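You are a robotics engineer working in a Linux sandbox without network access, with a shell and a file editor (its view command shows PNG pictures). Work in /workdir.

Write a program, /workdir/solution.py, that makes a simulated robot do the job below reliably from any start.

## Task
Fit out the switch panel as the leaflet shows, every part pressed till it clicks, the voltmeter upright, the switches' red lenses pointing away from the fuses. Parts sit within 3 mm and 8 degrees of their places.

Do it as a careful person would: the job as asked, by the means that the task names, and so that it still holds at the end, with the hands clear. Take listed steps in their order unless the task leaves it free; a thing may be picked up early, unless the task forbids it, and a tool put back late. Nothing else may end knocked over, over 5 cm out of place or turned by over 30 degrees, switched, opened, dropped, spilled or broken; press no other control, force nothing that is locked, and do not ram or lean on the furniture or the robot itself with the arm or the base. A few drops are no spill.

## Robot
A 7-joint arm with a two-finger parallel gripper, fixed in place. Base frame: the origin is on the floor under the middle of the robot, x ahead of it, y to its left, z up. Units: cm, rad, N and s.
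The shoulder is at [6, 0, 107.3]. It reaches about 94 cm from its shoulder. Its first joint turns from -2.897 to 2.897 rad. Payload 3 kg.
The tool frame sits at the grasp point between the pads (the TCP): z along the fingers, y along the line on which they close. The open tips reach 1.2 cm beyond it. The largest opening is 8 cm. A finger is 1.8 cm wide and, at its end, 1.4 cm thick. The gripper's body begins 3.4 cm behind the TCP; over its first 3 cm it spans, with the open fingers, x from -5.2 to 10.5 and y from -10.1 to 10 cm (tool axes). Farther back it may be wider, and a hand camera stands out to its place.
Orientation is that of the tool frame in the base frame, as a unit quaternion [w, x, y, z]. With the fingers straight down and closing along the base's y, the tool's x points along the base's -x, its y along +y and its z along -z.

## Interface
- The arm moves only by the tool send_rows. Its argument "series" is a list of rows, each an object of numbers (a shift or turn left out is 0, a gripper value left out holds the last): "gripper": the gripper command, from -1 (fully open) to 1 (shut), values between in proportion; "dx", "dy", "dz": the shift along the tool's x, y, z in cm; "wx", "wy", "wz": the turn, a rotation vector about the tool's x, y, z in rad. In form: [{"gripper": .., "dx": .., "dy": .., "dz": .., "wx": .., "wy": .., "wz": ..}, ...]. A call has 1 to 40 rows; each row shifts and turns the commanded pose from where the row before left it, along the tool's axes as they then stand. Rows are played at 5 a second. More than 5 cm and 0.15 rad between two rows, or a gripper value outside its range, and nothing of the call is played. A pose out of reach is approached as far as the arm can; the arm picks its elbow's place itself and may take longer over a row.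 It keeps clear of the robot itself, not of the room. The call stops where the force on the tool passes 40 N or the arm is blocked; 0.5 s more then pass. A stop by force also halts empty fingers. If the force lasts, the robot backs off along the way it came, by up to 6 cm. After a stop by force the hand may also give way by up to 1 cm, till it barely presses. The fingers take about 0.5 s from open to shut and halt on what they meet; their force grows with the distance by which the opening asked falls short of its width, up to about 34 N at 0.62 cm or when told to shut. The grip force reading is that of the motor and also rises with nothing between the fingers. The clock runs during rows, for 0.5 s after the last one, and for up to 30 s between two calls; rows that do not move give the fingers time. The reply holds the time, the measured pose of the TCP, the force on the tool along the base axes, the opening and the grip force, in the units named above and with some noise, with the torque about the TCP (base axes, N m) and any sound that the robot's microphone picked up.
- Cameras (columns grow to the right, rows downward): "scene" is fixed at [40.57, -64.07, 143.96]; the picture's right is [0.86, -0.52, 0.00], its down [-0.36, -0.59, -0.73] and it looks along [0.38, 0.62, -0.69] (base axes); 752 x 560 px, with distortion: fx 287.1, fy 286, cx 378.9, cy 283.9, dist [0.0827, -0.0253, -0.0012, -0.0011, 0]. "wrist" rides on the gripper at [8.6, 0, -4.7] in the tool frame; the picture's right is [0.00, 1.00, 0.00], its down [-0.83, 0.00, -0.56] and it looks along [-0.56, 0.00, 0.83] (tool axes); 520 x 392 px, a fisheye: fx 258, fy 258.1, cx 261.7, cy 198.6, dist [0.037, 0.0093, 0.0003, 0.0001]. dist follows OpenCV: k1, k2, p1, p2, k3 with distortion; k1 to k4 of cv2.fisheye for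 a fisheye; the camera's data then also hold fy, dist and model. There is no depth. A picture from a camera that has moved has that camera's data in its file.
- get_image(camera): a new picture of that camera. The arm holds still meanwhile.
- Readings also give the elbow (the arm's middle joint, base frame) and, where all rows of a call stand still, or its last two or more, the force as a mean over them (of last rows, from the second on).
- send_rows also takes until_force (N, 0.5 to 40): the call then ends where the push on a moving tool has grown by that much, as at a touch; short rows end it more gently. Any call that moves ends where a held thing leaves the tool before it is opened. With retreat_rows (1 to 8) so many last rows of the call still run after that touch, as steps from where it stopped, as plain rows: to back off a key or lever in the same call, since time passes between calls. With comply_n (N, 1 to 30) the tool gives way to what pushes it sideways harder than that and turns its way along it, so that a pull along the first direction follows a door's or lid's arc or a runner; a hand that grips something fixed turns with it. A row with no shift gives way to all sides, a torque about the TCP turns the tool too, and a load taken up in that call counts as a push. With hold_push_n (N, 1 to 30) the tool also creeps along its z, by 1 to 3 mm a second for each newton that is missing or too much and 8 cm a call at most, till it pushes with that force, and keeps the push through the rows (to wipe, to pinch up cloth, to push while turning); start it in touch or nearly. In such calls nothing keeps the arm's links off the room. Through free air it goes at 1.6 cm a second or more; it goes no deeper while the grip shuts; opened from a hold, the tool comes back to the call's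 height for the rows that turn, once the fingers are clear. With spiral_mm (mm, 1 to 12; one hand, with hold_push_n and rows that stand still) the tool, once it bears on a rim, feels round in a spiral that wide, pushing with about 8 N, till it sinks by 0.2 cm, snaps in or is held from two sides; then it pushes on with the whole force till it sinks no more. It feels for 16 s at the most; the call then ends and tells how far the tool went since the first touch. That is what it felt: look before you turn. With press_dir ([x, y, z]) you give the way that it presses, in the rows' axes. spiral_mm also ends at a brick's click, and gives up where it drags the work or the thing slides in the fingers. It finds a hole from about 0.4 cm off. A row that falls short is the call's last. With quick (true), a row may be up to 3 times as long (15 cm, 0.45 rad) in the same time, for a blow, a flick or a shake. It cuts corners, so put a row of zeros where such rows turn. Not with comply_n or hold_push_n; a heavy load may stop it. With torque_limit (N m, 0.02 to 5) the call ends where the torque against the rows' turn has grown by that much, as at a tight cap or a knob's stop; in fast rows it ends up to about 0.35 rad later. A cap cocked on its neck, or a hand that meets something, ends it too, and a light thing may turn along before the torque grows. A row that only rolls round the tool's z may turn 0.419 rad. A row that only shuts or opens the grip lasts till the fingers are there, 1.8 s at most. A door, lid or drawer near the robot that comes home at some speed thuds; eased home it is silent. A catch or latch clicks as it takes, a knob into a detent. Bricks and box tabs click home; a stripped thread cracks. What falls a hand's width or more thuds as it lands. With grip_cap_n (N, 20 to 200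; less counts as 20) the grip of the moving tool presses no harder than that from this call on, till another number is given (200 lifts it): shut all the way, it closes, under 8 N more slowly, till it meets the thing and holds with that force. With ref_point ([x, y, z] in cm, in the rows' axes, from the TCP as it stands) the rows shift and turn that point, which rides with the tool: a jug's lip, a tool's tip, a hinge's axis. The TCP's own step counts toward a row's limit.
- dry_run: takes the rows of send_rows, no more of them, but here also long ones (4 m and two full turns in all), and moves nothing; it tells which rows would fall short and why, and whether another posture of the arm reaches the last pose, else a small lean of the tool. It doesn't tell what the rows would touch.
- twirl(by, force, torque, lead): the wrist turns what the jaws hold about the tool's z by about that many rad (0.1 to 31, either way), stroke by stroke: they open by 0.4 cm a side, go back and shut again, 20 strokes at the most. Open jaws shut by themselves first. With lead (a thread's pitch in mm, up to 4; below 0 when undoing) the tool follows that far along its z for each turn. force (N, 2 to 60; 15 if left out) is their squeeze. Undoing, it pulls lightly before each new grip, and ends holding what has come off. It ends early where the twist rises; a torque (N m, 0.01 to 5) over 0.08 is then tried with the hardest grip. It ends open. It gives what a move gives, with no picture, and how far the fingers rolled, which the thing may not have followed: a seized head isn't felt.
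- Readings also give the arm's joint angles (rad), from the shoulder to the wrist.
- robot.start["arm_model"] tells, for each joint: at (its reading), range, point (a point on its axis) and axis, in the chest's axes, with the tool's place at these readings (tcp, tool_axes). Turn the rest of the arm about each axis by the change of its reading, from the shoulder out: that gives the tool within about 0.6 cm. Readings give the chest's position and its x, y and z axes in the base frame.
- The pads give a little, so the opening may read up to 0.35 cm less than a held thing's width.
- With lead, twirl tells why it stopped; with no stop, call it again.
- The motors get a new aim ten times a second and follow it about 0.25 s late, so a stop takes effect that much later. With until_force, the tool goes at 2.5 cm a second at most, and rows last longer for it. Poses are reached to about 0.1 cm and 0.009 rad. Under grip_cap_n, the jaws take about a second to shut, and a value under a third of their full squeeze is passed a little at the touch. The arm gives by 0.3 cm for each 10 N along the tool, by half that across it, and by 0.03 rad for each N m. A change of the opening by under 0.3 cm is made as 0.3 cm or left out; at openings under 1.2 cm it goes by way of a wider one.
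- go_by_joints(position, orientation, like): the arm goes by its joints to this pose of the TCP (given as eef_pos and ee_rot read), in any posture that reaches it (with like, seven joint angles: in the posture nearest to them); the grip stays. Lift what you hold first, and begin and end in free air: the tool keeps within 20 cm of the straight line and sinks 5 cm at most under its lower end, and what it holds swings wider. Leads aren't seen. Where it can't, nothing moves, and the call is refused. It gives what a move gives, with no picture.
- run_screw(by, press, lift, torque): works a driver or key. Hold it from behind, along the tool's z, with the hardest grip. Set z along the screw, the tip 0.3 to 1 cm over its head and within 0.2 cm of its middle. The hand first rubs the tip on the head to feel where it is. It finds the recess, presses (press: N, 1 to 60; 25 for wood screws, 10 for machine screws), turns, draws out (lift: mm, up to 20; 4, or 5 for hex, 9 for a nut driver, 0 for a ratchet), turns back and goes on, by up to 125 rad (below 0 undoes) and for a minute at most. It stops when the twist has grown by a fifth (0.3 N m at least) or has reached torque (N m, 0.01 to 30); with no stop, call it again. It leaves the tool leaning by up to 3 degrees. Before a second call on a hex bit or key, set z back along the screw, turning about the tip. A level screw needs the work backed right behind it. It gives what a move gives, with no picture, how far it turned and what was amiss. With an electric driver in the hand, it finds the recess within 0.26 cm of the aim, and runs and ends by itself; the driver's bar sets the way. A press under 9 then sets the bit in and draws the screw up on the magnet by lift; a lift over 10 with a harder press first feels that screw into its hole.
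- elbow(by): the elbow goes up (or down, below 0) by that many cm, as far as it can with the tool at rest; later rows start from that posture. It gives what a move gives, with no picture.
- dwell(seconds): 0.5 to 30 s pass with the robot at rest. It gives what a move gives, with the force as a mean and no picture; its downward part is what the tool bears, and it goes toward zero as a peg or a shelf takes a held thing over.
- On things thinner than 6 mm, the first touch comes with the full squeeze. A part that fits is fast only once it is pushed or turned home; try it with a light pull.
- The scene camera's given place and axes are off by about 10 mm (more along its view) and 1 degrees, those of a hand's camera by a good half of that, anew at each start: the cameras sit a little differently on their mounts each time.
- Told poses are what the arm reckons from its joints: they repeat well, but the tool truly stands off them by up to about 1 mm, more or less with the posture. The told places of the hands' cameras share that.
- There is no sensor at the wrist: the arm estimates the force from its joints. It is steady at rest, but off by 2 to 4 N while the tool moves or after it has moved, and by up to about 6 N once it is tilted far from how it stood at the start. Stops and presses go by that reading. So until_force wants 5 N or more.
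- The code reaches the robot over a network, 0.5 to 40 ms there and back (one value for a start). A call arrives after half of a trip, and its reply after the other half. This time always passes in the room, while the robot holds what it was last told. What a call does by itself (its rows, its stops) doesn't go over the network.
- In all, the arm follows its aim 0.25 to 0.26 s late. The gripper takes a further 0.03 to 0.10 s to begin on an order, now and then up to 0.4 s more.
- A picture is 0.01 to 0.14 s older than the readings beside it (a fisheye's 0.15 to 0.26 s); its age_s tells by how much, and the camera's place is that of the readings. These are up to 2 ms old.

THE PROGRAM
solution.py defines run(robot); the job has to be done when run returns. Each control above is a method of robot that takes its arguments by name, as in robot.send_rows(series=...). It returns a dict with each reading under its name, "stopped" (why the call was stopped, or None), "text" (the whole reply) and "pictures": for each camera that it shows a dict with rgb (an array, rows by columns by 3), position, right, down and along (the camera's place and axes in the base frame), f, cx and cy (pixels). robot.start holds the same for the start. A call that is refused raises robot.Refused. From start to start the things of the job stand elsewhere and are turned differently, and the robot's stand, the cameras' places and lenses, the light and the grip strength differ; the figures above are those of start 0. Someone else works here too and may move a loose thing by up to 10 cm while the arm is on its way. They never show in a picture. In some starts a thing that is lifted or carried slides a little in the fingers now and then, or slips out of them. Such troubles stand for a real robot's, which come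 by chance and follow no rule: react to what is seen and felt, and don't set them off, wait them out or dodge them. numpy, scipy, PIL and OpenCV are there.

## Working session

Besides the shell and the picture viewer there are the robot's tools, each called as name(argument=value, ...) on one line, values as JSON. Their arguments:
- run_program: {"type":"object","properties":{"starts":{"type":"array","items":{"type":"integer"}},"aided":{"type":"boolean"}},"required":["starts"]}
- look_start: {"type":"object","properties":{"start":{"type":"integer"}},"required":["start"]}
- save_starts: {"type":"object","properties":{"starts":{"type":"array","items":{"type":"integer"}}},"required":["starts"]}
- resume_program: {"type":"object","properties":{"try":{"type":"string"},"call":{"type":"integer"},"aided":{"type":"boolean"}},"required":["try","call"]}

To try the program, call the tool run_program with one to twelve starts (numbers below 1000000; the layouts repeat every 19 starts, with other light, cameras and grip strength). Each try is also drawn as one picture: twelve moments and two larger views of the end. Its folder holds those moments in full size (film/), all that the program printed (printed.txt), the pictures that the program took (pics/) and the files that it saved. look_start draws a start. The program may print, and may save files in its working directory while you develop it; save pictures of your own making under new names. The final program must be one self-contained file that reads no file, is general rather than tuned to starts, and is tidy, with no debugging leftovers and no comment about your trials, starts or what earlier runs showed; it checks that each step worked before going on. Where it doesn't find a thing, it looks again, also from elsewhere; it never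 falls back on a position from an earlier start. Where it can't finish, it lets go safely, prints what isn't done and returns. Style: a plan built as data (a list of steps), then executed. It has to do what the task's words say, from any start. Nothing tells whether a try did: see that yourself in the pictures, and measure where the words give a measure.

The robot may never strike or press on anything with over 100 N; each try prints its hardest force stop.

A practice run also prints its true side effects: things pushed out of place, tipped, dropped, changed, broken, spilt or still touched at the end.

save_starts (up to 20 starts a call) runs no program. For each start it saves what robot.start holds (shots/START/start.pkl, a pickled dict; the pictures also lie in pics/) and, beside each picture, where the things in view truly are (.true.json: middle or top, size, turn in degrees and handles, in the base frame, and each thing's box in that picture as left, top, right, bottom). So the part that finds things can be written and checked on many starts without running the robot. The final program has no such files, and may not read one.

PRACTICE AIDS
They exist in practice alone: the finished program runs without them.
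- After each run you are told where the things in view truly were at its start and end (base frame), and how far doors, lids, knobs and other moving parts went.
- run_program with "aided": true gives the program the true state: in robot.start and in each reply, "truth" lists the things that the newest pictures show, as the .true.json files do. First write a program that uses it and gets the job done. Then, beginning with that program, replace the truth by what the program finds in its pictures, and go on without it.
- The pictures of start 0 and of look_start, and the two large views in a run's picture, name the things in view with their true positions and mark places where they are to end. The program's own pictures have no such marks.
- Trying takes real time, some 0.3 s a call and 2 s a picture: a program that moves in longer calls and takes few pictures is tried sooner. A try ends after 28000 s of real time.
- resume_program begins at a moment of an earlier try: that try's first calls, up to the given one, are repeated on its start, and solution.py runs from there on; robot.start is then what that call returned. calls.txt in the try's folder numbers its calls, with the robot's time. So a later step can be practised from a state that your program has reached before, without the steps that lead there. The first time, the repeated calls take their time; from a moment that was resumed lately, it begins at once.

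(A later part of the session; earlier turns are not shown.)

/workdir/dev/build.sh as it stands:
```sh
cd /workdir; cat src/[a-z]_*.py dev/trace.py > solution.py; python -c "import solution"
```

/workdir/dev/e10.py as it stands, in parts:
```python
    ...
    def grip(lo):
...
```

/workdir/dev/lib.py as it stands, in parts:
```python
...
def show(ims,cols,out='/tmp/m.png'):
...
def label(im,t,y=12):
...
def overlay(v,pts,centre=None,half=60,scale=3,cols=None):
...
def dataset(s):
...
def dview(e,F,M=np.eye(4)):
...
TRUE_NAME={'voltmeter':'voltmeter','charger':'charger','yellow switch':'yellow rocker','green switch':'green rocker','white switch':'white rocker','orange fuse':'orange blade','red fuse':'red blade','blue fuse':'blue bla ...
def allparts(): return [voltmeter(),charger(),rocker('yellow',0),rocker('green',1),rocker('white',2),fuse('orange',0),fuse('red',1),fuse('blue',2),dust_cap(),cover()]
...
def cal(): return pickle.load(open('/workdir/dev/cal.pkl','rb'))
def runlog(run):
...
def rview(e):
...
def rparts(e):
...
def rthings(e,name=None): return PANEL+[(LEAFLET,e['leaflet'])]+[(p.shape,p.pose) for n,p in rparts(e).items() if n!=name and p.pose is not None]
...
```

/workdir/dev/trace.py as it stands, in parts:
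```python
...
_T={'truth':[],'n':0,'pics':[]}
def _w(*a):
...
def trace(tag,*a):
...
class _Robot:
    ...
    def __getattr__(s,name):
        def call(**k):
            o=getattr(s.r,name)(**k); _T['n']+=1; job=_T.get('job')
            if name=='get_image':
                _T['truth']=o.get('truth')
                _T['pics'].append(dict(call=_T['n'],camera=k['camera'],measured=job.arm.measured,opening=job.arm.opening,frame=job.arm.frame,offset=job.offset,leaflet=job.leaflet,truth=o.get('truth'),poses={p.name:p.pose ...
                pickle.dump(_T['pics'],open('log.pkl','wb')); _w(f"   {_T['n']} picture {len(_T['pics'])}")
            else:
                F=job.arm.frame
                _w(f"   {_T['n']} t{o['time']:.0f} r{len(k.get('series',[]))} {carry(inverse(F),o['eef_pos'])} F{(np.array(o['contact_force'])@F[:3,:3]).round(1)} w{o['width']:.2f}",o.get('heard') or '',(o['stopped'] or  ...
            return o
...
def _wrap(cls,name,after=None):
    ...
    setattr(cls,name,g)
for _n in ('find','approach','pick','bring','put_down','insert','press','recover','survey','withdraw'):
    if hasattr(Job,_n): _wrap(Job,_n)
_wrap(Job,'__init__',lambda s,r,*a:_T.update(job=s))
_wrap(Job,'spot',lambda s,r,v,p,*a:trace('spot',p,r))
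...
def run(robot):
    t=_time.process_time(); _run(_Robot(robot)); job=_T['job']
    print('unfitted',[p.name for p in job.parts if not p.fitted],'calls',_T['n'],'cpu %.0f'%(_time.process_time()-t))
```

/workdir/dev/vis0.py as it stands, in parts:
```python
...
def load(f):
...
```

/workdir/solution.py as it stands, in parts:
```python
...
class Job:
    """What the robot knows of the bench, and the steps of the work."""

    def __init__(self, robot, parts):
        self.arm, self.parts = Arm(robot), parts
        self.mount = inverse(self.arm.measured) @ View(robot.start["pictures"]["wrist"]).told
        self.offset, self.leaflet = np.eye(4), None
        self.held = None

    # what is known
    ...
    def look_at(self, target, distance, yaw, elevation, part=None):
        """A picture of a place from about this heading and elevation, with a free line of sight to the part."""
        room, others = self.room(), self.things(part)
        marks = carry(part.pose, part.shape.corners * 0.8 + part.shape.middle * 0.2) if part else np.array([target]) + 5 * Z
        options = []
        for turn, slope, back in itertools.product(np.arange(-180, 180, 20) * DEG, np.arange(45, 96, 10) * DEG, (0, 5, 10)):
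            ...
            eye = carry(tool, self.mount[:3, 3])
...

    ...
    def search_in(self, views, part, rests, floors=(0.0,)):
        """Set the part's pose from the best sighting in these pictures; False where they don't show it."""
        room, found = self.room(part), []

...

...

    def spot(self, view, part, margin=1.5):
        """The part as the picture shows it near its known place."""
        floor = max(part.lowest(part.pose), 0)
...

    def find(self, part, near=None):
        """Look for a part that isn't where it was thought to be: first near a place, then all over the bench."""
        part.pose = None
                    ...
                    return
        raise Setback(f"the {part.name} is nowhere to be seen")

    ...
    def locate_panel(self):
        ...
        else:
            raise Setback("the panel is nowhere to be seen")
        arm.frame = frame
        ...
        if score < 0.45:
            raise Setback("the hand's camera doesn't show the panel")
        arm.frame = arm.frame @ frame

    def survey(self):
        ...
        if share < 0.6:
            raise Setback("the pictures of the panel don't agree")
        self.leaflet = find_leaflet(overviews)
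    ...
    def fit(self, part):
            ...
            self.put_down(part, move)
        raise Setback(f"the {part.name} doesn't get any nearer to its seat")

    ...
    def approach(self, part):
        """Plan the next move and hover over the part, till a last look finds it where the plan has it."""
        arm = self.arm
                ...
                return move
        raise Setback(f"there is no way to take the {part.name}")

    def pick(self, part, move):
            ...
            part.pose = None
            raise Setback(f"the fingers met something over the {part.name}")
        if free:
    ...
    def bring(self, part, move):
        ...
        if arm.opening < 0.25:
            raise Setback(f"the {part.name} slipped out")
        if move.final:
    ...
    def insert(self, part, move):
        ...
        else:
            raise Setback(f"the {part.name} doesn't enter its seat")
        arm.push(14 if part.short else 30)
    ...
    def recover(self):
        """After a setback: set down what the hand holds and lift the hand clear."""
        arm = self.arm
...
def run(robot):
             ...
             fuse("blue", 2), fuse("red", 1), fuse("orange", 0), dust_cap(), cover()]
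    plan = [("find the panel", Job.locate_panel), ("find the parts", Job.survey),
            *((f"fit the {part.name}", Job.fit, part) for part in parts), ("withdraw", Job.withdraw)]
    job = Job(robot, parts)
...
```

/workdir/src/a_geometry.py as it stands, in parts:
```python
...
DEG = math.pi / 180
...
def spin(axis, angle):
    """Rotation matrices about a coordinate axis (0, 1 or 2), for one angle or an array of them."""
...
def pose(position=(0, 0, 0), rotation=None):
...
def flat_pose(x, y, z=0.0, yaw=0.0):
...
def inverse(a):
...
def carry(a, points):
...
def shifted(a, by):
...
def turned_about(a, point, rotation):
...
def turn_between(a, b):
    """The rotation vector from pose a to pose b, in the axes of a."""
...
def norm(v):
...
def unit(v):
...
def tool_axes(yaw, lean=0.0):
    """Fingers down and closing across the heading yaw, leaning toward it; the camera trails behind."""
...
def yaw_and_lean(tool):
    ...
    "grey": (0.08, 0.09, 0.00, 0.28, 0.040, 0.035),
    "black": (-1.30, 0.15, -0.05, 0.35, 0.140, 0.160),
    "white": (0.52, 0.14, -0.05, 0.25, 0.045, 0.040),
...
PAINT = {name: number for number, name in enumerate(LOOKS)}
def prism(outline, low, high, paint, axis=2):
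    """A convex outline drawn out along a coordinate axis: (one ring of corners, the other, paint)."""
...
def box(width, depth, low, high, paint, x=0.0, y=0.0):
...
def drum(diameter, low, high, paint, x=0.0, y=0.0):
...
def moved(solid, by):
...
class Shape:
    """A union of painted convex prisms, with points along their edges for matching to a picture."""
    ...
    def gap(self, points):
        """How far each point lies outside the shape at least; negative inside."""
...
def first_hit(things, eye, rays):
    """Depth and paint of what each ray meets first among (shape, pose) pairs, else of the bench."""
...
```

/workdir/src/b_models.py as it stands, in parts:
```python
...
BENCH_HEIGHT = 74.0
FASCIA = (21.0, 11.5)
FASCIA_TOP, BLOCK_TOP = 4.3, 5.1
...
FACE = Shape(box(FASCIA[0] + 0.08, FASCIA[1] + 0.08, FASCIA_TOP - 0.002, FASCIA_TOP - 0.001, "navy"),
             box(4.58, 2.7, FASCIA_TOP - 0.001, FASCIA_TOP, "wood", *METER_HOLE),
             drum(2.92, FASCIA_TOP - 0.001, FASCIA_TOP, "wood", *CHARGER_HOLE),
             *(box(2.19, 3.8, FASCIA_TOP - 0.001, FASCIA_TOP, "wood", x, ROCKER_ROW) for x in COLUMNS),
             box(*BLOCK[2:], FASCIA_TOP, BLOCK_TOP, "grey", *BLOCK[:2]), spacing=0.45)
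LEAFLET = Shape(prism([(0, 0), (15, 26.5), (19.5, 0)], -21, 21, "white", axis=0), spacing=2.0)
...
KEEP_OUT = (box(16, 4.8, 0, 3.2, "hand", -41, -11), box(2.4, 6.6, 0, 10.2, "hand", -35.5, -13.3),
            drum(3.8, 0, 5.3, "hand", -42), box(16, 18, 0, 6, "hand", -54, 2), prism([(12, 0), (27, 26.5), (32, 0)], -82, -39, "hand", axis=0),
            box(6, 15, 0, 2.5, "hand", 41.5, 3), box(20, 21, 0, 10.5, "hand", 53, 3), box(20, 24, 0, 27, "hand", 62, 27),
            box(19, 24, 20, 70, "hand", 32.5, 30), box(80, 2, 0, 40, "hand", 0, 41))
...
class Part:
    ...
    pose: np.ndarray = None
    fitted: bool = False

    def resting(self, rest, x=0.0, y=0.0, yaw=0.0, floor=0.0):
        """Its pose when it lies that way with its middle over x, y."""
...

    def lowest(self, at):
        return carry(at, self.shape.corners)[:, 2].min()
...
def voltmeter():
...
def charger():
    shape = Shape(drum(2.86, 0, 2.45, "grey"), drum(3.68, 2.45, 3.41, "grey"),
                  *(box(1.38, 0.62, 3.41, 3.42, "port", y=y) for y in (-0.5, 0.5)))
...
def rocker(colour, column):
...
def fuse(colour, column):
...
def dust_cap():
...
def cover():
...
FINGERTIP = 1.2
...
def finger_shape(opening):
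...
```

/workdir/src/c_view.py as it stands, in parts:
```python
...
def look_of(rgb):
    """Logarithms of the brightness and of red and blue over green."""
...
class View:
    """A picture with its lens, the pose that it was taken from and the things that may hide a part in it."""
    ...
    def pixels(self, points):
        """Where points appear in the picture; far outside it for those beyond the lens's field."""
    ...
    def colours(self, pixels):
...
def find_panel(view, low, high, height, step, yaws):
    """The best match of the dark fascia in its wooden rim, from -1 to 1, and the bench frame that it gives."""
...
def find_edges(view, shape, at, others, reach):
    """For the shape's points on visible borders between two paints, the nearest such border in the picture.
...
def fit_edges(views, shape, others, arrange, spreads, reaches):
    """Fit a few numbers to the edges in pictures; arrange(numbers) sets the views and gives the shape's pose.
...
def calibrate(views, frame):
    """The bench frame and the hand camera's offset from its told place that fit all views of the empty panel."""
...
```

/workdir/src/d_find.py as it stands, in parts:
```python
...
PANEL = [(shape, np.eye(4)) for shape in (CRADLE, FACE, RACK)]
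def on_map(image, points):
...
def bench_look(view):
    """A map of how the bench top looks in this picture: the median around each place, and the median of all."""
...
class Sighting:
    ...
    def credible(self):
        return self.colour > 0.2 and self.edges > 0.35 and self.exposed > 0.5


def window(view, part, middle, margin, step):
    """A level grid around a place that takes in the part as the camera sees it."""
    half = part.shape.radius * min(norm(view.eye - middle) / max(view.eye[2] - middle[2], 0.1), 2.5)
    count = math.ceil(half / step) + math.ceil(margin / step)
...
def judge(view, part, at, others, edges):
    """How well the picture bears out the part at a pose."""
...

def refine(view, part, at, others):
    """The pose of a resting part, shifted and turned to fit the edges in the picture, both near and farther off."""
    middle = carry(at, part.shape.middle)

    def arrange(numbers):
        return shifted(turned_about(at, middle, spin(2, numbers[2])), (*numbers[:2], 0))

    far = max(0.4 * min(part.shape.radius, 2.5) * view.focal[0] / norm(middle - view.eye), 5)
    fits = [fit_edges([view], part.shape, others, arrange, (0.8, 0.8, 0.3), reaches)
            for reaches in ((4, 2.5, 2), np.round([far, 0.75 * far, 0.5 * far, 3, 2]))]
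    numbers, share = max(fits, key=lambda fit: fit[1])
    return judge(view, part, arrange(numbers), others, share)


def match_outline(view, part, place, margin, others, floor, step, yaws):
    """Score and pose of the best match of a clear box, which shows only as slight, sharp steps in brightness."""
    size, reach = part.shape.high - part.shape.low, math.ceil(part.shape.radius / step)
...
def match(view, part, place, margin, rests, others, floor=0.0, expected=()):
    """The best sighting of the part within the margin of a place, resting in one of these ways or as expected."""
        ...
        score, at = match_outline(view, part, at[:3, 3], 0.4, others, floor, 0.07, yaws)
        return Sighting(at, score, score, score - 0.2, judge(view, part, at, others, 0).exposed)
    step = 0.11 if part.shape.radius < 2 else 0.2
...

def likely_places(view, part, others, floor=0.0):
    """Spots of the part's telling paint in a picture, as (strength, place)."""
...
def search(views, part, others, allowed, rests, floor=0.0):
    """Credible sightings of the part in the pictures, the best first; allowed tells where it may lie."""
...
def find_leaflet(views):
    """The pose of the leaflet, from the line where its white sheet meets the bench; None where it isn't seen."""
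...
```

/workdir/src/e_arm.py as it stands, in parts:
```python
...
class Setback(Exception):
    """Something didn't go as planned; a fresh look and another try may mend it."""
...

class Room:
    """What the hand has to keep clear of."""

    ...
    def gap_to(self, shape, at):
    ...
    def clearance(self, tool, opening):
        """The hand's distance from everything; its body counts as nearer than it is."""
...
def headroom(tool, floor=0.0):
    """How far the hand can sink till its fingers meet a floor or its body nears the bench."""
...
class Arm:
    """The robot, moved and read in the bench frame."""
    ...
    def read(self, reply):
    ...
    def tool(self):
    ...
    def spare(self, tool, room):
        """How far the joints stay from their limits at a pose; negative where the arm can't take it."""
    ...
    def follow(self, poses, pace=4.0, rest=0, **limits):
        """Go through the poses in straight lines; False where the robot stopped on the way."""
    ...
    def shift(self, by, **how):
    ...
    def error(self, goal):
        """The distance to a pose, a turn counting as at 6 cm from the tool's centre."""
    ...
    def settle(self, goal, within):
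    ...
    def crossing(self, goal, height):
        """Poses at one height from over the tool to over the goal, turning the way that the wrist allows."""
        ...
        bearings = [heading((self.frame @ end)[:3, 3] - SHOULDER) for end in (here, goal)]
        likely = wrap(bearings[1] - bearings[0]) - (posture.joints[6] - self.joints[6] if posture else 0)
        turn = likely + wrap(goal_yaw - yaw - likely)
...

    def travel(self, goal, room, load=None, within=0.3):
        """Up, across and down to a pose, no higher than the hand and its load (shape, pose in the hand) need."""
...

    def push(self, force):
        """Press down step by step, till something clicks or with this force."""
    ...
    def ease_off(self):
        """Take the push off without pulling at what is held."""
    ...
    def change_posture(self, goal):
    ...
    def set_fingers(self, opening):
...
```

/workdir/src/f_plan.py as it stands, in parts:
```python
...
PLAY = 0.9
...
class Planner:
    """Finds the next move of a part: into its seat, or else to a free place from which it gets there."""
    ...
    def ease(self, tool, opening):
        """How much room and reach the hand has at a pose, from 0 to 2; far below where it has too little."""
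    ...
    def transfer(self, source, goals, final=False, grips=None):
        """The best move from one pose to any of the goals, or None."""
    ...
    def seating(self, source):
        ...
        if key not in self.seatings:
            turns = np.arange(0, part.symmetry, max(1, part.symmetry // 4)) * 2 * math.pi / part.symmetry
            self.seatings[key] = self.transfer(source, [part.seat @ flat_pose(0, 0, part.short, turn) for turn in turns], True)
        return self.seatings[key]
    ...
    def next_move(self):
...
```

```bash
cd /workdir; export OMP_NUM_THREADS=1 OPENBLAS_NUM_THREADS=1; cat > /tmp/v2.py <<'E'
exec(open('/workdir/dev/lib.py').read())
C=cal()
S={'dust cap':Shape(drum(4.42,0,1.09,'black'),drum(4.42,1.09,1.1,'red'),drum(2.1,1.1,2.09,'green'),drum(2.1,2.09,2.1,'red')),
   'charger':Shape(drum(2.86,0,2.45,'black'),drum(3.68,2.45,3.40,'green'),drum(3.68,3.40,3.41,'red'),*(box(1.6,0.8,3.41,3.42,'port',y=y) for y in (-.5,.5)))}
def meas(v,n,at):
    p={q.name:q for q in allparts()}[n]
    g=window(v,p,carry(at,p.shape.middle),0,0.1); d,pa=first_hit([(S[n],at)],v.eye,unit(g-v.eye))
    look=look_of(v.colours(v.pixels(g)))-on_map(bench_look(v)[0],g)
    return [np.median(look[pa==PAINT[k]],0) if (pa==PAINT[k]).sum()>5 else np.full(3,np.nan) for k in ('red','black','green')]
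for n in S:
    R=[]
    for s in range(19):
        L=dataset(s);F,M=C[s];found=pickle.load(open('/workdir/dev/found%d.pkl'%s,'rb'))
        e=[e for e in L[11:] if TRUE_NAME[n] in str(e['tag'])][0]
        R.append(np.concatenate(meas(dview(e,F,M),n,found[n])))
    R=np.array(R); print(n,'\n',np.nanmean(R,0),'\n',np.nanstd(R,0),'\n',np.nanmin(R,0),'\n',np.nanmax(R,0))
log=runlog('017'); e=log[50]; print(meas(rview(e),'dust cap',log[49]['poses']['dust cap']))
E
python /tmp/v2.py
```

```text
dust cap 
 [-1.434  0.185 -0.047 -1.58  -0.011 -0.009 -1.661  0.154  0.025] 
 [0.174 0.076 0.107 0.212 0.072 0.086 0.266 0.076 0.115] 
 [-1.719 -0.019 -0.206 -1.898 -0.155 -0.223 -1.982  0.035 -0.174] 
 [-1.017  0.304  0.152 -1.097  0.1    0.136 -1.036  0.293  0.24 ]
charger 
 [ 0.108  0.095 -0.014 -0.557  0.051 -0.017 -0.152  0.082 -0.018] 
 [0.149 0.031 0.049 0.37  0.06  0.107 0.281 0.044 0.079] 
 [-0.432  0.065 -0.163 -1.57  -0.029 -0.372 -0.833  0.051 -0.271] 
 [ 0.319  0.185  0.027 -0.185  0.215  0.069  0.201  0.221  0.065]
[array([-0.656,  0.118, -0.018], dtype=float32), array([-1.66 ,  0.079, -0.062], dtype=float32), array([-1.802,  0.149, -0.045], dtype=float32)]
```

```bash
cd /workdir; export OMP_NUM_THREADS=1 OPENBLAS_NUM_THREADS=1; python - <<'E'
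f='src/d_find.py'; s=open(f).read()
old=s[s.index('def refine('):s.index('def match_outline')]
new='''def refine(view, part, at, others):
    """The pose of a resting part, shifted and turned to fit the edges in the picture; shadows may have misled it."""
    middle, best = carry(at, part.shape.middle), None
    for x, y in np.array([(0, 0), (1, 0), (-1, 0), (0, 1), (0, -1)]) * 0.25 * min(part.shape.radius, 3):
        def arrange(numbers):
            return shifted(turned_about(at, middle, spin(2, numbers[2])), (x + numbers[0], y + numbers[1], 0))

        numbers, share = fit_edges([view], part.shape, others, arrange, (0.6, 0.6, 0.3), (7, 4, 2.5, 2) if best else (4, 2.5, 2))
        if best is None or share > best[0] + 0.05:
            best = share, arrange(numbers)
        if best[0] > 0.75:
            break
    return judge(view, part, best[1], others, best[0])


'''
s=s.replace(old,new)
open(f,'w').write(s)
f='src/a_geometry.py'; s=open(f).read()
s=s.replace('''    "black": (-1.30, 0.15, -0.05, 0.35, 0.140, 0.160),''','''    "shaded": (-0.45, 0.06, -0.01, 0.38, 0.050, 0.070),
    "black": (-1.30, 0.15, -0.05, 0.40, 0.130, 0.150),''')
open(f,'w').write(s)
f='src/b_models.py'; s=open(f).read()
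s=s.replace('drum(2.86, 0, 2.45, "grey")','drum(2.86, 0, 2.45, "shaded")')
open(f,'w').write(s)
E
python dev/evalclose.py; python /tmp/v.py; python dev/evalsearch.py
```

```text
voltmeter 19 err mean 0.09 edges min 0.85 t 0.3 
charger 19 err mean 0.17 edges min 0.40 t 0.4 [3 0.27 -0 c0.70 e0.71] [9 1.21 -4 c0.32 e0.40]
yellow switch 19 err mean 0.08 edges min 0.68 t 0.4 
green switch 19 err mean 0.08 edges min 0.71 t 0.4 
white switch 18 err mean 0.08 edges min 0.66 t 0.4 [4 0.23 180 c0.66 e0.66]
orange fuse 19 err mean 0.10 edges min 0.76 t 0.2 
red fuse 19 err mean 0.09 edges min 0.67 t 0.2 [7 0.29 1 c0.60 e0.93]
blue fuse 19 err mean 0.10 edges min 0.62 t 0.2 
dust cap 19 err mean 0.09 edges min 0.76 t 0.1 
fuse cover 19 err mean 0.15 edges min 0.58 t 1.2 [5 0.25 0 c0.85 e0.65] [16 0.30 -1 c0.89 e0.69]
49 [-0.9   -1.5   -0.006] 0.0
50 [-0.131 -0.129 -0.006] 0.8333333333333334
52 [-0.073 -0.083 -0.006] 0.9705882352941176
54 [-0.137 -0.008 -0.006] 0.84375
56 [ 1.5    1.5   -0.006] 0.0
58 [ 0.1   -1.1   -0.006] 0.0
59 [-0.091 -0.055 -0.006] 0.9444444444444444
0 leaflet [0.3 0.6] 0  [23s]
1 leaflet [0.5 0.6] -1  [23s]
2 leaflet [-0.5  0.3] -1  [23s]
3 leaflet [0.5 0.6] 0  [22s]
4 leaflet [-0.7  0.1] -1
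   fuse cover err 0.23 at [10.2 16.5  1.2] col 0.62 edge 0.42 exp 0.86  [24s]
5 leaflet [0.6 0.5] 0
   orange fuse err 0.70 at [-23.7  19.7   0.2] col 0.75 edge 0.75 exp 1.00  [23s]
6 leaflet [-0.4  0.6] 0  [23s]
7 leaflet [-0.1  0.5] 1  [23s]
8 leaflet [-0.5  0.4] 0  [21s]
9 leaflet [-0.1  0.3] 1  [23s]
10 leaflet [-0.6  0.6] -0  [25s]
11 leaflet [0.6 0.3] 1  [25s]
12 leaflet [-0.6  0.3] 1  [24s]
13 leaflet [-0.6  0.6] 0  [24s]
14 leaflet [-0.3  0.4] -1  [24s]
15 leaflet [0.2 0.6] -1
   red fuse err 0.86 at [13.7 11.2  0.2] col 0.81 edge 0.78 exp 1.00  [23s]
16 leaflet [-1.1  0.5] -0  [21s]
17 leaflet [-0.1  0.4] -1  [20s]
18 leaflet [0.1 0.7] 0  [21s]
```

```bash
cd /workdir; export OMP_NUM_THREADS=1 OPENBLAS_NUM_THREADS=1; cat > dev/held.py <<'E'
exec(open('/workdir/dev/lib.py').read())
ims=[]
for run in sys.argv[1:]:
  run,_,only=run.partition(':')
  log=runlog(run)
  for i,e in enumerate(log):
    if e and e['held'] and (not only or str(i) in only.split(',')):
        n,hold=e['held']; p=rparts(e)[n]; v=rview(e); at=v.tool@inverse(hold)
        pts,pix,acr,ok=find_edges(v,p.shape,at,rthings(e,n),3)
        P=carry(at,pts)
        if not len(P): P=carry(at,p.shape.points); ok=np.zeros(len(P),bool)
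        ims.append(label(overlay(v,P,v.pixels(carry(at,p.shape.middle)),100,1.75,[(0,255,0) if o else (255,0,255) for o in ok]),f'{run} {i} {n}'))
show(ims[:12],4)
E
python dev/held.py 017
```

```text
(no output)
```

View /tmp/m.png

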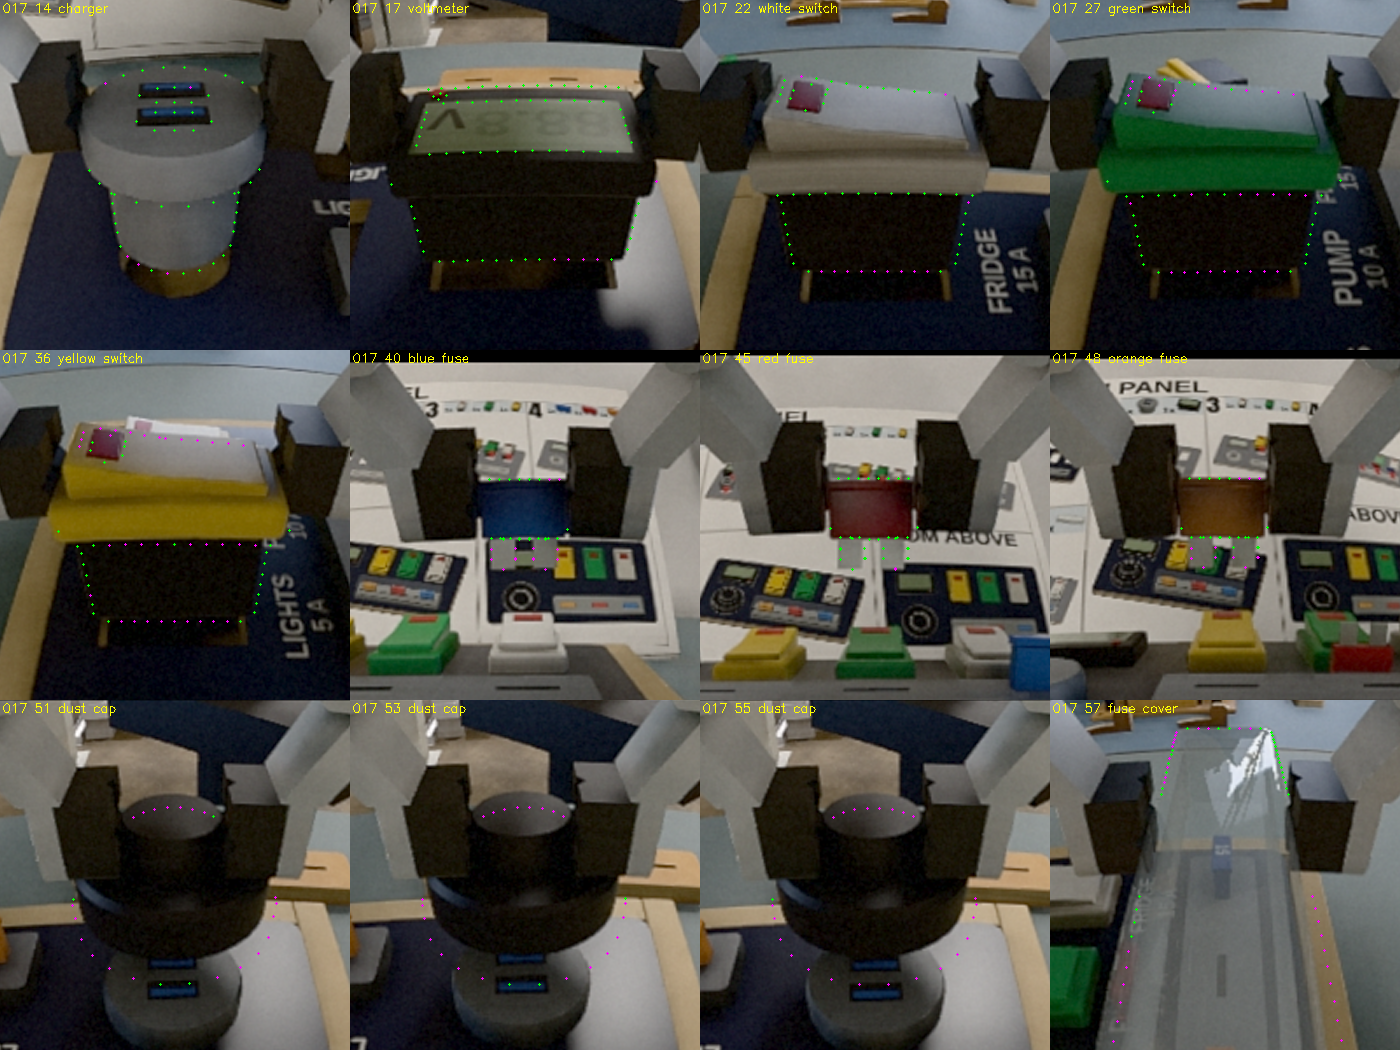

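```bash
cd /workdir; awk '/> bring red fuse/{f=1} f' runs/017*/trace.txt | cut -c1-150 | head -24; grep -n -i -m3 'short\|reach' runs/017*/calls.txt | cut -c1-300; sed -n 100,103p runs/017*/calls.txt | cut -c1-300; ls runs/017*
```

```text
> bring red fuse
   754 t920 r40 [-8.57 -1.15  9.79] F[-0.4  0.3 -1.6] w1.79  
   755 t921 r2 [-8.48 -1.12 15.74] F[-0.5  0.8 -1.5] w1.79  
> recover
> bring red fuse
   756 t926 r22 [-23.48   3.29  15.68] F[ 2.5  1.6 -1.8] w1.79  
   757 t928 r5 [-23.4    3.36   3.13] F[ 1.9  0.5 -0.8] w1.79  
> put_down red fuse
   758 t930 r6 [-23.4    3.36   1.46] F[2.3 0.3 0.6] w1.79  
   759 t931 r3 [-23.4    3.36   1.47] F[2.3 0.2 0.7] w2.77  
   760 t932 r3 [-23.39   3.34   5.99] F[ 2.   1.3 -2.6] w2.77  
> approach red fuse
# plan red fuse final w1.82 o3.22 rough False merit 1.5 pick [-158.38  -45.  ] place [90.  42.3] at [ 3.2  -3.4   4.82] hold [0.   1.33 1.91]
   761 t933 r2 [-23.34   3.36   6.12] F[ 1.2  1.5 -1.6] w2.77  
   762 t935 r3 [-23.33   3.38   6.13] F[ 3.1  1.  -1.5] w8.00  
   763 t936 r2 [-23.33   3.38   6.13] F[ 3.   1.  -1.4] w8.00  
   764 picture 43
# spot red fuse 
      [sup 2.8 col 0.91 edge 0.88 exp 1.00] [-22.51   3.68   0.24] yaw -70.7 true-est [-0.01  0.14  0.1 ] tyaw -71 tilt 87
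> pick red fuse
   765 t937 r2 [-23.35   3.4    6.09] F[ 1.6  1.3 -1.1] w8.00  
   766 t938 r3 [-23.36   3.4    6.09] F[ 1.6  1.1 -1.2] w3.21  
   767 t940 r1 [-23.27   3.41   2.49] F[2.1 0.6 0.7] w3.21  
   768 t941 r2 [-23.36   3.45   1.54] F[1.4 0.3 0.8] w3.21  
100 145.3 s send_rows
101 146.4 s send_rows
102 147.4 s send_rows
103 148.4 s send_rows
calls.txt
film
film.png
log.pkl
pics
printed.txt
solution.py
trace.txt
```

```bash
cd /workdir; python - <<'E'
f='src/e_arm.py'; s=open(f).read()
s=s.replace('''class Room:
''','''def winding(joints):
    """How far the wrist is wound about the tool's axis."""
    return joints[6] + joints[4] * math.cos(joints[5])


class Room:
''')
s=s.replace("(posture.joints[6] - self.joints[6] if posture else 0)","(winding(posture.joints) - winding(self.joints) if posture else 0)")
old=s[s.index('    def travel('):s.index('    def push(')]
new='''    def free_crossing(self, goal, room, load):
        """The lowest crossing that keeps the hand and its load (shape, pose in the hand) clear of everything."""
        def free(tool):
            gaps = [room.clearance(tool, self.opening), headroom(tool)]
            if load:
                shape, at = load[0], tool @ load[1]
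                gaps += [room.gap_to(shape, at) + 0.3, carry(at, shape.corners)[:, 2].min() + 0.3]
            return min(gaps) > 1.0

        for rise in (0, 1.5, 3, 4.5, 6, 8, 10, 13, 17):
            path = self.crossing(goal, max(self.tool[2, 3], goal[2, 3]) + rise)
            if all(map(free, path)):
                return path
        raise Setback("there is no free way for the hand")

    def travel(self, goal, room, load=None, within=0.3):
        """Up, across and down to a pose."""
        for _ in range(2):
            path = self.free_crossing(goal, room, load)
            if not self.follow(path):
                raise Setback(f"the arm was stopped on its way: {self.stopped}")
            if self.error(path[-1]) < 1.5:
                break
        else:
            self.change_posture(shifted(path[-1], 6 * Z))
        if self.tool[2, 3] > goal[2, 3] + 0.3 and not self.follow([path[-1], goal]):
            raise Setback(f"the arm was stopped on its way down: {self.stopped}")
        self.settle(goal, within)

    def lower(self, height, pace=0.3):
        """Sink to a height or till the hand bears on something; True where it does."""
        for attempt in range(5):
            before = self.tool[2, 3]
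            if self.shift((height - before) * Z, pace=pace, until_force=6):
                return False
            if attempt and before - self.tool[2, 3] < 0.12:
                break
        return True

    def feel_in(self, force):
        """Sink, and let what the hand holds feel for its opening in a small spiral."""
        self.read(self.robot.send_rows(series=[{"dz": 0.0}] * 3, hold_push_n=force, spiral_mm=6,
                                       press_dir=(-self.tool[2, :3]).tolist()))

'''
s=s.replace(old,new)
open(f,'w').write(s)

f='src/d_find.py'; s=open(f).read()
s=s.replace('''        return self.colour > 0.2 and self.edges > 0.35 and self.exposed > 0.5
''','''        return self.colour > 0.2 and self.edges > 0.35 and self.exposed > 0.5

    @property
    def sharp(self):
        return self.credible and self.edges > 0.6 and self.exposed > 0.75
''')
s=s.replace("return Sighting(at, score, score, score - 0.2, judge","return Sighting(at, score, score, score - 0.15, judge")
s=s.replace('''def likely_places(''','''def find_hold(view, part, tool, hold, others):
    """The tool's pose in the frame of the part that it holds, which may have slid or swung between the pads."""
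    best = None
    for start in [(0, 0, 0), *itertools.product((0, 0.5, -0.5), (0.2, 0.8), (0, 0.25, -0.25))]:
        def arrange(numbers):
            x, z, pitch = numbers + start
            return tool @ pose((x, 0, z), spin(1, pitch)) @ inverse(hold)

        numbers, share = fit_edges([view], part.shape, others, arrange, (0.3, 0.3, 0.1), (8, 5, 3, 2, 2))
        if best is None or share > best[0]:
            best = share + 0.15 * (best is None), arrange(numbers)
        if best[0] > 0.8:
            break
    return inverse(best[1]) @ tool, best[0]


def likely_places(''')
open(f,'w').write(s)
E
cat > src/g_job.py <<'E'


# ---------------------------------------------------------------- the job

WIDE_OPEN = 8.0
CAMERA_TILT = 55.8 * DEG
CALIBRATION_VIEWS = ((90, 45, 19), (0, 62, 20), (90, 90, 19), (180, 62, 20))
SURVEY_PLACES = ((-21, 10), (-21, -11), (0, -11), (21, -11), (21, 10), (0, 11))
ANY_LEAFLET = prism([(8.5, 0), (23.5, 26.5), (40, 0)], -40, 32, "white", axis=0)
ATTEMPTS = 6


def over_panel(place):
    return abs(place[0]) < FASCIA[0] / 2 + 1.5 and abs(place[1]) < FASCIA[1] / 2 + 1.5


class Job:
    """What the robot knows of the bench, and the steps of the work."""

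    def __init__(self, robot, parts):
        self.arm, self.parts = Arm(robot), parts
        self.mount = inverse(self.arm.measured) @ View(robot.start["pictures"]["wrist"]).told
        self.offset, self.leaflet = np.eye(4), None
        self.held = None

    # what is known

    def things(self, without=None):
        known = [(part.shape, part.pose) for part in self.parts if part.pose is not None and part is not without]
        return PANEL + known + ([] if self.leaflet is None else [(LEAFLET, self.leaflet)])

    def room(self, without=None):
        solids = [moved(solid, at) for shape, at in self.things(without) if shape is not FACE for solid in shape.solids]
        return Room([*solids, FACE.solids[-1], *KEEP_OUT] + [ANY_LEAFLET] * (self.leaflet is None))

    # looking

    def picture(self):
        view = self.arm.picture("wrist")
        view.pose = inverse(self.arm.frame) @ view.told @ self.offset
        view.hand = [(finger_shape(round(self.arm.opening, 1)), self.arm.tool)]
        return view

    def look_at(self, target, distance, yaw, elevation, part=None):
        """A picture of a place from about this heading and elevation, with a free line of sight to the part."""
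        room, others = self.room(), self.things(part)
        marks = carry(part.pose, part.shape.corners * 0.8 + part.shape.middle * 0.2) if part else np.array([target]) + 5 * Z
        options = []
        for turn, slope, back in itertools.product(np.arange(-180, 180, 20) * DEG, np.arange(45, 96, 10) * DEG, (0, 5, 10)):
            axes = tool_axes(yaw + turn, CAMERA_TILT - slope)
            tool = pose(target - axes @ (self.mount[:3, 3] + (distance + back) * self.mount[:3, 2]), axes)
            eye = carry(tool, self.mount[:3, 3])
            hidden = (first_hit(others, eye, unit(marks - eye))[0] < norm(marks - eye) - 0.2).mean()
            options.append((abs(turn) + 1.5 * abs(slope - elevation) + back / 6 + 8 * hidden, tool))
        for _, tool in sorted(options, key=lambda option: option[0]):
            if headroom(tool) > 4.5 and room.clearance(tool, WIDE_OPEN) > 1.2 and self.arm.spare(tool, room) > 0.15:
                self.arm.travel(tool, room)
                self.arm.set_fingers(WIDE_OPEN)
                return self.picture()
        raise Setback("there is no free place to look from")

    def look_over(self, x, y, yaw=90 * DEG):
        return self.look_at(np.array([x, y, 0.0]), 28, yaw, 75 * DEG)

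    def search_in(self, views, part, rests, floors=(0.0,)):
        """Set the part's pose from the best sighting in these pictures; False where they don't show it."""
        room, found = self.room(part), []

        def allowed(place):
            return abs(place[0]) < 44 and -22 < place[1] < 38 and room.shape.gap(place[None])[0] > -0.1

        for floor in floors:
            found += search(views, part, self.things(part), lambda place: allowed(place) and (floor == 0 or over_panel(place)),
                            rests, floor)
        if found:
            part.pose = max(found, key=lambda seen: seen.merit).pose
        return bool(found)

    def spot(self, view, part):
        """The part as the picture shows it near its known place."""
        usual = part.rests[:part.usual]
        upward = [part.resting(rest)[2, :3] @ part.pose[2, :3] for rest in usual]
        return match(view, part, part.middle, 1.5, usual if max(upward) > 0.98 else part.rests, self.things(part),
                     max(part.lowest(part.pose), 0), [part.pose])

    def examine(self, part, view):
        """Update the part's pose from the picture, or from more of them where it is unclear; False where it is gone."""
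        sightings, yaw = [self.spot(view, part)], yaw_and_lean(self.arm.tool)[0]
        for turn in (0, 70 * DEG):
            if not sightings[-1].sharp and (sightings[-1].credible or sightings[-1].exposed < 0.75 or not turn):
                sightings.append(self.spot(self.look_at(part.middle, 16, yaw + turn, 75 * DEG, part), part))
        seen = max(sightings, key=lambda seen: (seen.credible, seen.merit))
        if seen.credible:
            part.pose = min(part.alike(seen.pose), key=lambda at: norm(turn_between(at, part.pose)))
        return seen.credible

    def find(self, part, near=None):
        """Look for a part that isn't where it was thought to be: first near a place, then all over the bench."""
        places = [] if near is None else [(*near[:2], yaw) for yaw in (90, 30)]
        places += [(x, y, yaw) for yaw in (90, 140, 40) for x, y in ((0, 0), *SURVEY_PLACES)]
        for x, y, yaw in places:
            part.pose = None
            if self.search_in([self.look_over(x, y, yaw * DEG)], part, part.rests, (0.0, FASCIA_TOP)):
                view = self.look_at(part.middle, 16, yaw * DEG, 70 * DEG, part)
                seen = match(view, part, part.middle, 2.0, part.rests, self.things(part), max(part.lowest(part.pose), 0))
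                if seen.credible:
                    part.pose = seen.pose
                    return
        part.pose = None
        raise Setback(f"the {part.name} is nowhere to be seen")

    # the steps

    def locate_panel(self):
        arm = self.arm
        arm.frame = np.eye(4)
        for swing in (0, 0.4, -0.8):
            arm.follow([pose(rotation=spin(2, swing)) @ arm.tool])
            score, frame = find_panel(arm.picture("scene"), (-30, -95), (100, 95), BENCH_HEIGHT, 0.7, np.arange(0, 360, 6) * DEG)
            if score > 0.38:
                break
        else:
            raise Setback("the panel is nowhere to be seen")
        arm.frame = frame
        score, frame = find_panel(self.look_at(FASCIA_TOP * Z, 28, 90 * DEG, 75 * DEG), (-22, -20), (22, 20), 0, 0.25,
                                  np.arange(-12, 13, 2) * DEG)
        if score < 0.45:
            raise Setback("the hand's camera doesn't show the panel")
        arm.frame = arm.frame @ frame

    def survey(self):
        views = [self.look_at(FASCIA_TOP * Z, distance, yaw * DEG, slope * DEG) for yaw, slope, distance in CALIBRATION_VIEWS]
        overviews = [self.look_over(x, y) for x, y in SURVEY_PLACES]
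        self.arm.frame, self.offset, share = calibrate(views + overviews, self.arm.frame)
        if share < 0.6:
            raise Setback("the pictures of the panel don't agree")
        self.leaflet = find_leaflet(overviews)
        for part in sorted(self.parts, key=lambda part: part.paint == "clear"):
            self.search_in(overviews, part, part.rests[:part.usual])
        for part in self.parts:
            if part.pose is None:
                self.find(part)

    def fit(self, part):
        """Move the part on till it stands in its seat, and press it home."""
        for _ in range(6):
            if part.pose is part.seat:
                return self.press_home(part)
            if part.pose is None:
                self.find(part)
            move = self.approach(part)
            self.pick(part, move)
            self.bring(part, move)
            if move.final:
                self.insert(part, move)
            else:
                self.put_down(part, move)
        raise Setback(f"the {part.name} doesn't get any nearer to its seat")

    def inspect(self):
        """Draw the hand back and see that the parts show in their seats."""
        view = self.look_at(FASCIA_TOP * Z, 24, 90 * DEG, 75 * DEG)
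        for part in self.parts:
            trace("inspect", part, refine(view, part, part.seat, self.things(part)))

    # moving a part

    def approach(self, part):
        """Plan the next move and hover over the part, till a last look finds it where the plan has it."""
        arm = self.arm
        for _ in range(5):
            planner = Planner(arm, self.room(part), part)
            move = planner.next_move()
            if move is None:
                before = part.pose
                self.find(part, part.middle)
                if norm(part.pose[:3, 3] - before[:3, 3]) < 0.05:
                    break
                continue
            grasp, room = part.pose @ move.hold, self.room()
            hovers = [shifted(grasp, rise * Z) for rise in (4.5, 6, 8, 10)]
            arm.travel(next((tool for tool in hovers if headroom(tool) > 4.4 and room.clearance(tool, WIDE_OPEN) > 0.8), hovers[-1]), room)
            arm.set_fingers(WIDE_OPEN)
            if not self.examine(part, self.picture()):
                self.find(part, part.middle)
            elif (norm(turn_between(grasp, part.pose @ move.hold)) < 0.2 and norm((part.pose @ move.hold - grasp)[:3, 3]) < 1
                  and planner.ease(part.pose @ move.hold, move.opening) > 0):
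                return move
        raise Setback(f"there is no way to take the {part.name}")

    def pick(self, part, move):
        arm, grasp = self.arm, part.pose @ move.hold
        arm.travel(shifted(grasp, max(arm.tool[2, 3] - grasp[2, 3], 4.5) * Z), self.room(), within=1.0)
        arm.set_fingers(move.opening)
        above = shifted(grasp, (carry(part.pose, part.shape.corners)[:, 2].max() + 0.4 - headroom(grasp)) * Z)
        if not arm.lower(above[2, 3], pace=0.5):
            arm.settle(above, 0.12)
            if not arm.lower(grasp[2, 3], pace=0.5):
                arm.settle(grasp, 0.12)
        if arm.tool[2, 3] > grasp[2, 3] + 0.25:
            raise Setback(f"the fingers met something over the {part.name}")
        arm.set_fingers(0)
        width = arm.opening
        if width < 0.25 or abs(width - move.grip.width) > (2 if move.grip.rough else 0.35):
            arm.set_fingers(move.opening)
            raise Setback(f"the fingers closed to {width:.1f} cm on the {part.name}")
        move.hold = inverse(part.pose) @ arm.tool
        move.hold[:3, 3] -= move.grip.across * (move.grip.across @ (move.hold[:3, 3] - move.grip.centre))
        self.held = part, move

    def bring(self, part, move):
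        """Carry the part to over its goal."""
        hover = shifted(move.goal @ move.hold, (max(part.entry, 2.1) + 1.2 if move.final else 1.8) * Z)
        self.arm.travel(hover, self.room(part), (part.shape, inverse(move.hold)))
        if self.arm.opening < 0.25:
            raise Setback(f"the {part.name} slipped out")

    def check_hold(self, part, move):
        """Correct the hold where a picture shows that the part sits otherwise between the pads."""
        view, tool = self.picture(), self.arm.tool
        hold, share = find_hold(view, part, tool, move.hold, self.things(part))
        trace("hold", part, tool @ inverse(move.hold), tool @ inverse(hold), share, np.r_[(hold - move.hold)[:3, 3], turn_between(move.hold, hold)[1] / DEG])
        if part.paint != "clear" and share > 0.6 and (norm((hold - move.hold)[:3, 3]) > 0.25 or norm(turn_between(hold, move.hold)) > 5 * DEG):
            move.hold = hold

    def put_down(self, part, move):
        self.arm.lower((move.goal @ move.hold)[2, 3] - 0.1)
        self.release(move)
        part.pose = move.goal

    def release(self, move):
        self.arm.ease_off()
        self.arm.set_fingers(max(self.arm.opening, move.grip.width) + PLAY)
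        self.held = None
        self.arm.shift(4.5 * Z, pace=1.5)

    def insert(self, part, move):
        """Feel the held part into its seat and push it in as far as the fingers allow."""
        arm, clicks = self.arm, self.arm.clicks
        for aside in (0, 0.5, -0.5):
            self.check_hold(part, move)
            seated = move.goal @ flat_pose(0, 0, -part.short) @ move.hold
            arm.settle(shifted(seated, aside * np.cross(seated[:3, 1], Z) + (part.entry + 0.5) * Z), 0.12)
            arm.feel_in(10)
            if part.short:
                arm.push(14)
            trace("felt", aside, arm.tool[2, 3] - seated[2, 3], (arm.tool - seated)[:2, 3], arm.clicks - clicks)
            if arm.clicks > clicks or arm.tool[2, 3] < seated[2, 3] + 0.75 * part.entry:
                break
            arm.shift(2 * Z, pace=1.0)
        else:
            raise Setback(f"the {part.name} doesn't enter its seat")
        if arm.clicks == clicks and not part.short:
            arm.push(30)
        trace("pushed", arm.tool[2, 3] - seated[2, 3], arm.clicks - clicks)
        self.release(move)
        part.pose, part.clicked = part.seat, arm.clicks > clicks

    def press_home(self, part):
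        """Press a part that stands in its seat with the fingertips, unless it is home already."""
        if part.clicked and not part.short:
            return
        arm, room, clicks = self.arm, self.room(part), self.arm.clicks
        opening, yaw, face = part.press
        tools = [part.seat @ pose((face + FINGERTIP) * Z, tool_axes(yaw + turn)) for turn in (0, math.pi)]
        tool = max(tools, key=lambda tool: arm.spare(tool, room))
        arm.travel(shifted(tool, (part.entry + 1.0) * Z), self.room(), within=0.15)
        arm.set_fingers(opening)
        standing = arm.lower(tool[2, 3] - 0.5, pace=0.2)
        trace("touch", standing, arm.tool[2, 3] - tool[2, 3])
        if standing:
            arm.push(26 if part.clicked else 33)
        trace("pressed", arm.tool[2, 3] - tool[2, 3], arm.clicks - clicks)
        arm.shift(4 * Z, pace=1.5)
        part.clicked |= arm.clicks > clicks
        if not part.clicked:
            part.pose = part.seat if standing else None
            raise Setback(f"the {part.name} doesn't click" if standing else f"the {part.name} isn't in its seat")

    def recover(self):
        """After a setback: set down what the hand holds and lift the hand clear."""
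        if not self.held:
            self.arm.shift(4 * Z)
            return
        part, move = self.held
        if self.arm.opening > 0.25:
            move.goal, move.final = part.pose, False
            self.bring(part, move)
            self.put_down(part, move)
        else:
            self.held, part.pose = None, None
            self.arm.shift(4 * Z)


def attempt(job, step, arguments):
    """Try a step till it works; False where it never does."""
    for _ in range(ATTEMPTS):
        try:
            step(job, *arguments)
            return True
        except Setback as setback:
            print(f"Setback: {setback}.")
        for _ in range(3):
            try:
                job.recover()
                break
            except Setback as setback:
                print(f"Setback: {setback}.")
    return False


def run(robot):
    parts = [charger(), voltmeter(), rocker("white", 2), rocker("green", 1), rocker("yellow", 0),
             fuse("blue", 2), fuse("red", 1), fuse("orange", 0), dust_cap(), cover()]
    plan = [("find the panel", Job.locate_panel), ("find the parts", Job.survey),
            *((f"fit the {part.name}", Job.fit, part) for part in parts), ("inspect the panel", Job.inspect)]
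    job = Job(robot, parts)
    for number, (_, step, *arguments) in enumerate(plan):
        if not attempt(job, step, arguments):
            print("Not done:", ", ".join(name for name, *_ in plan[number:]))
            return
    print("The panel is fitted out.")
E
python - <<'E'
f='/workdir/src/b_models.py'; s=open(f).read()
s=s.replace("    fitted: bool = False\n","    clicked: bool = False\n")
s=s.replace('''    def lowest(self, at):''','''    def alike(self, at):
        return [at @ flat_pose(0, 0, 0, 2 * math.pi * turn / self.symmetry) for turn in range(self.symmetry)]

    def lowest(self, at):''')
open(f,'w').write(s)
f='/workdir/src/f_plan.py'; s=open(f).read()
s=s.replace('''            turns = np.arange(0, part.symmetry, max(1, part.symmetry // 4)) * 2 * math.pi / part.symmetry
            self.seatings[key] = self.transfer(source, [part.seat @ flat_pose(0, 0, part.short, turn) for turn in turns], True)''','''            goals = part.alike(shifted(part.seat, part.short * Z))[::max(1, part.symmetry // 4)]
            self.seatings[key] = self.transfer(source, goals, True)''')
open(f,'w').write(s)
f='/workdir/dev/trace.py'; s=open(f).read()
s=s.replace("'insert','press','recover','survey','withdraw'","'insert','press_home','recover','survey','change_posture'").replace("if not p.fitted","if not p.clicked")
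s=s.replace("            if name=='get_image':\n                _T['truth']=o.get('truth')","            if o.get('truth'): _T['truth']=o['truth']\n            if name=='get_image':\n                _T['truth']=o.get('truth')")
s=s.replace("_wrap(Job,'__init__'","_wrap(Arm,'change_posture')\n_wrap(Job,'__init__'")
s+='''
_print=print
def print(*a,**k):
    _print(*a,**k)
    if 'file' not in k: _w('!',*a)
'''
open(f,'w').write(s)
E
sh dev/build.sh
```

```text
(no output)
```

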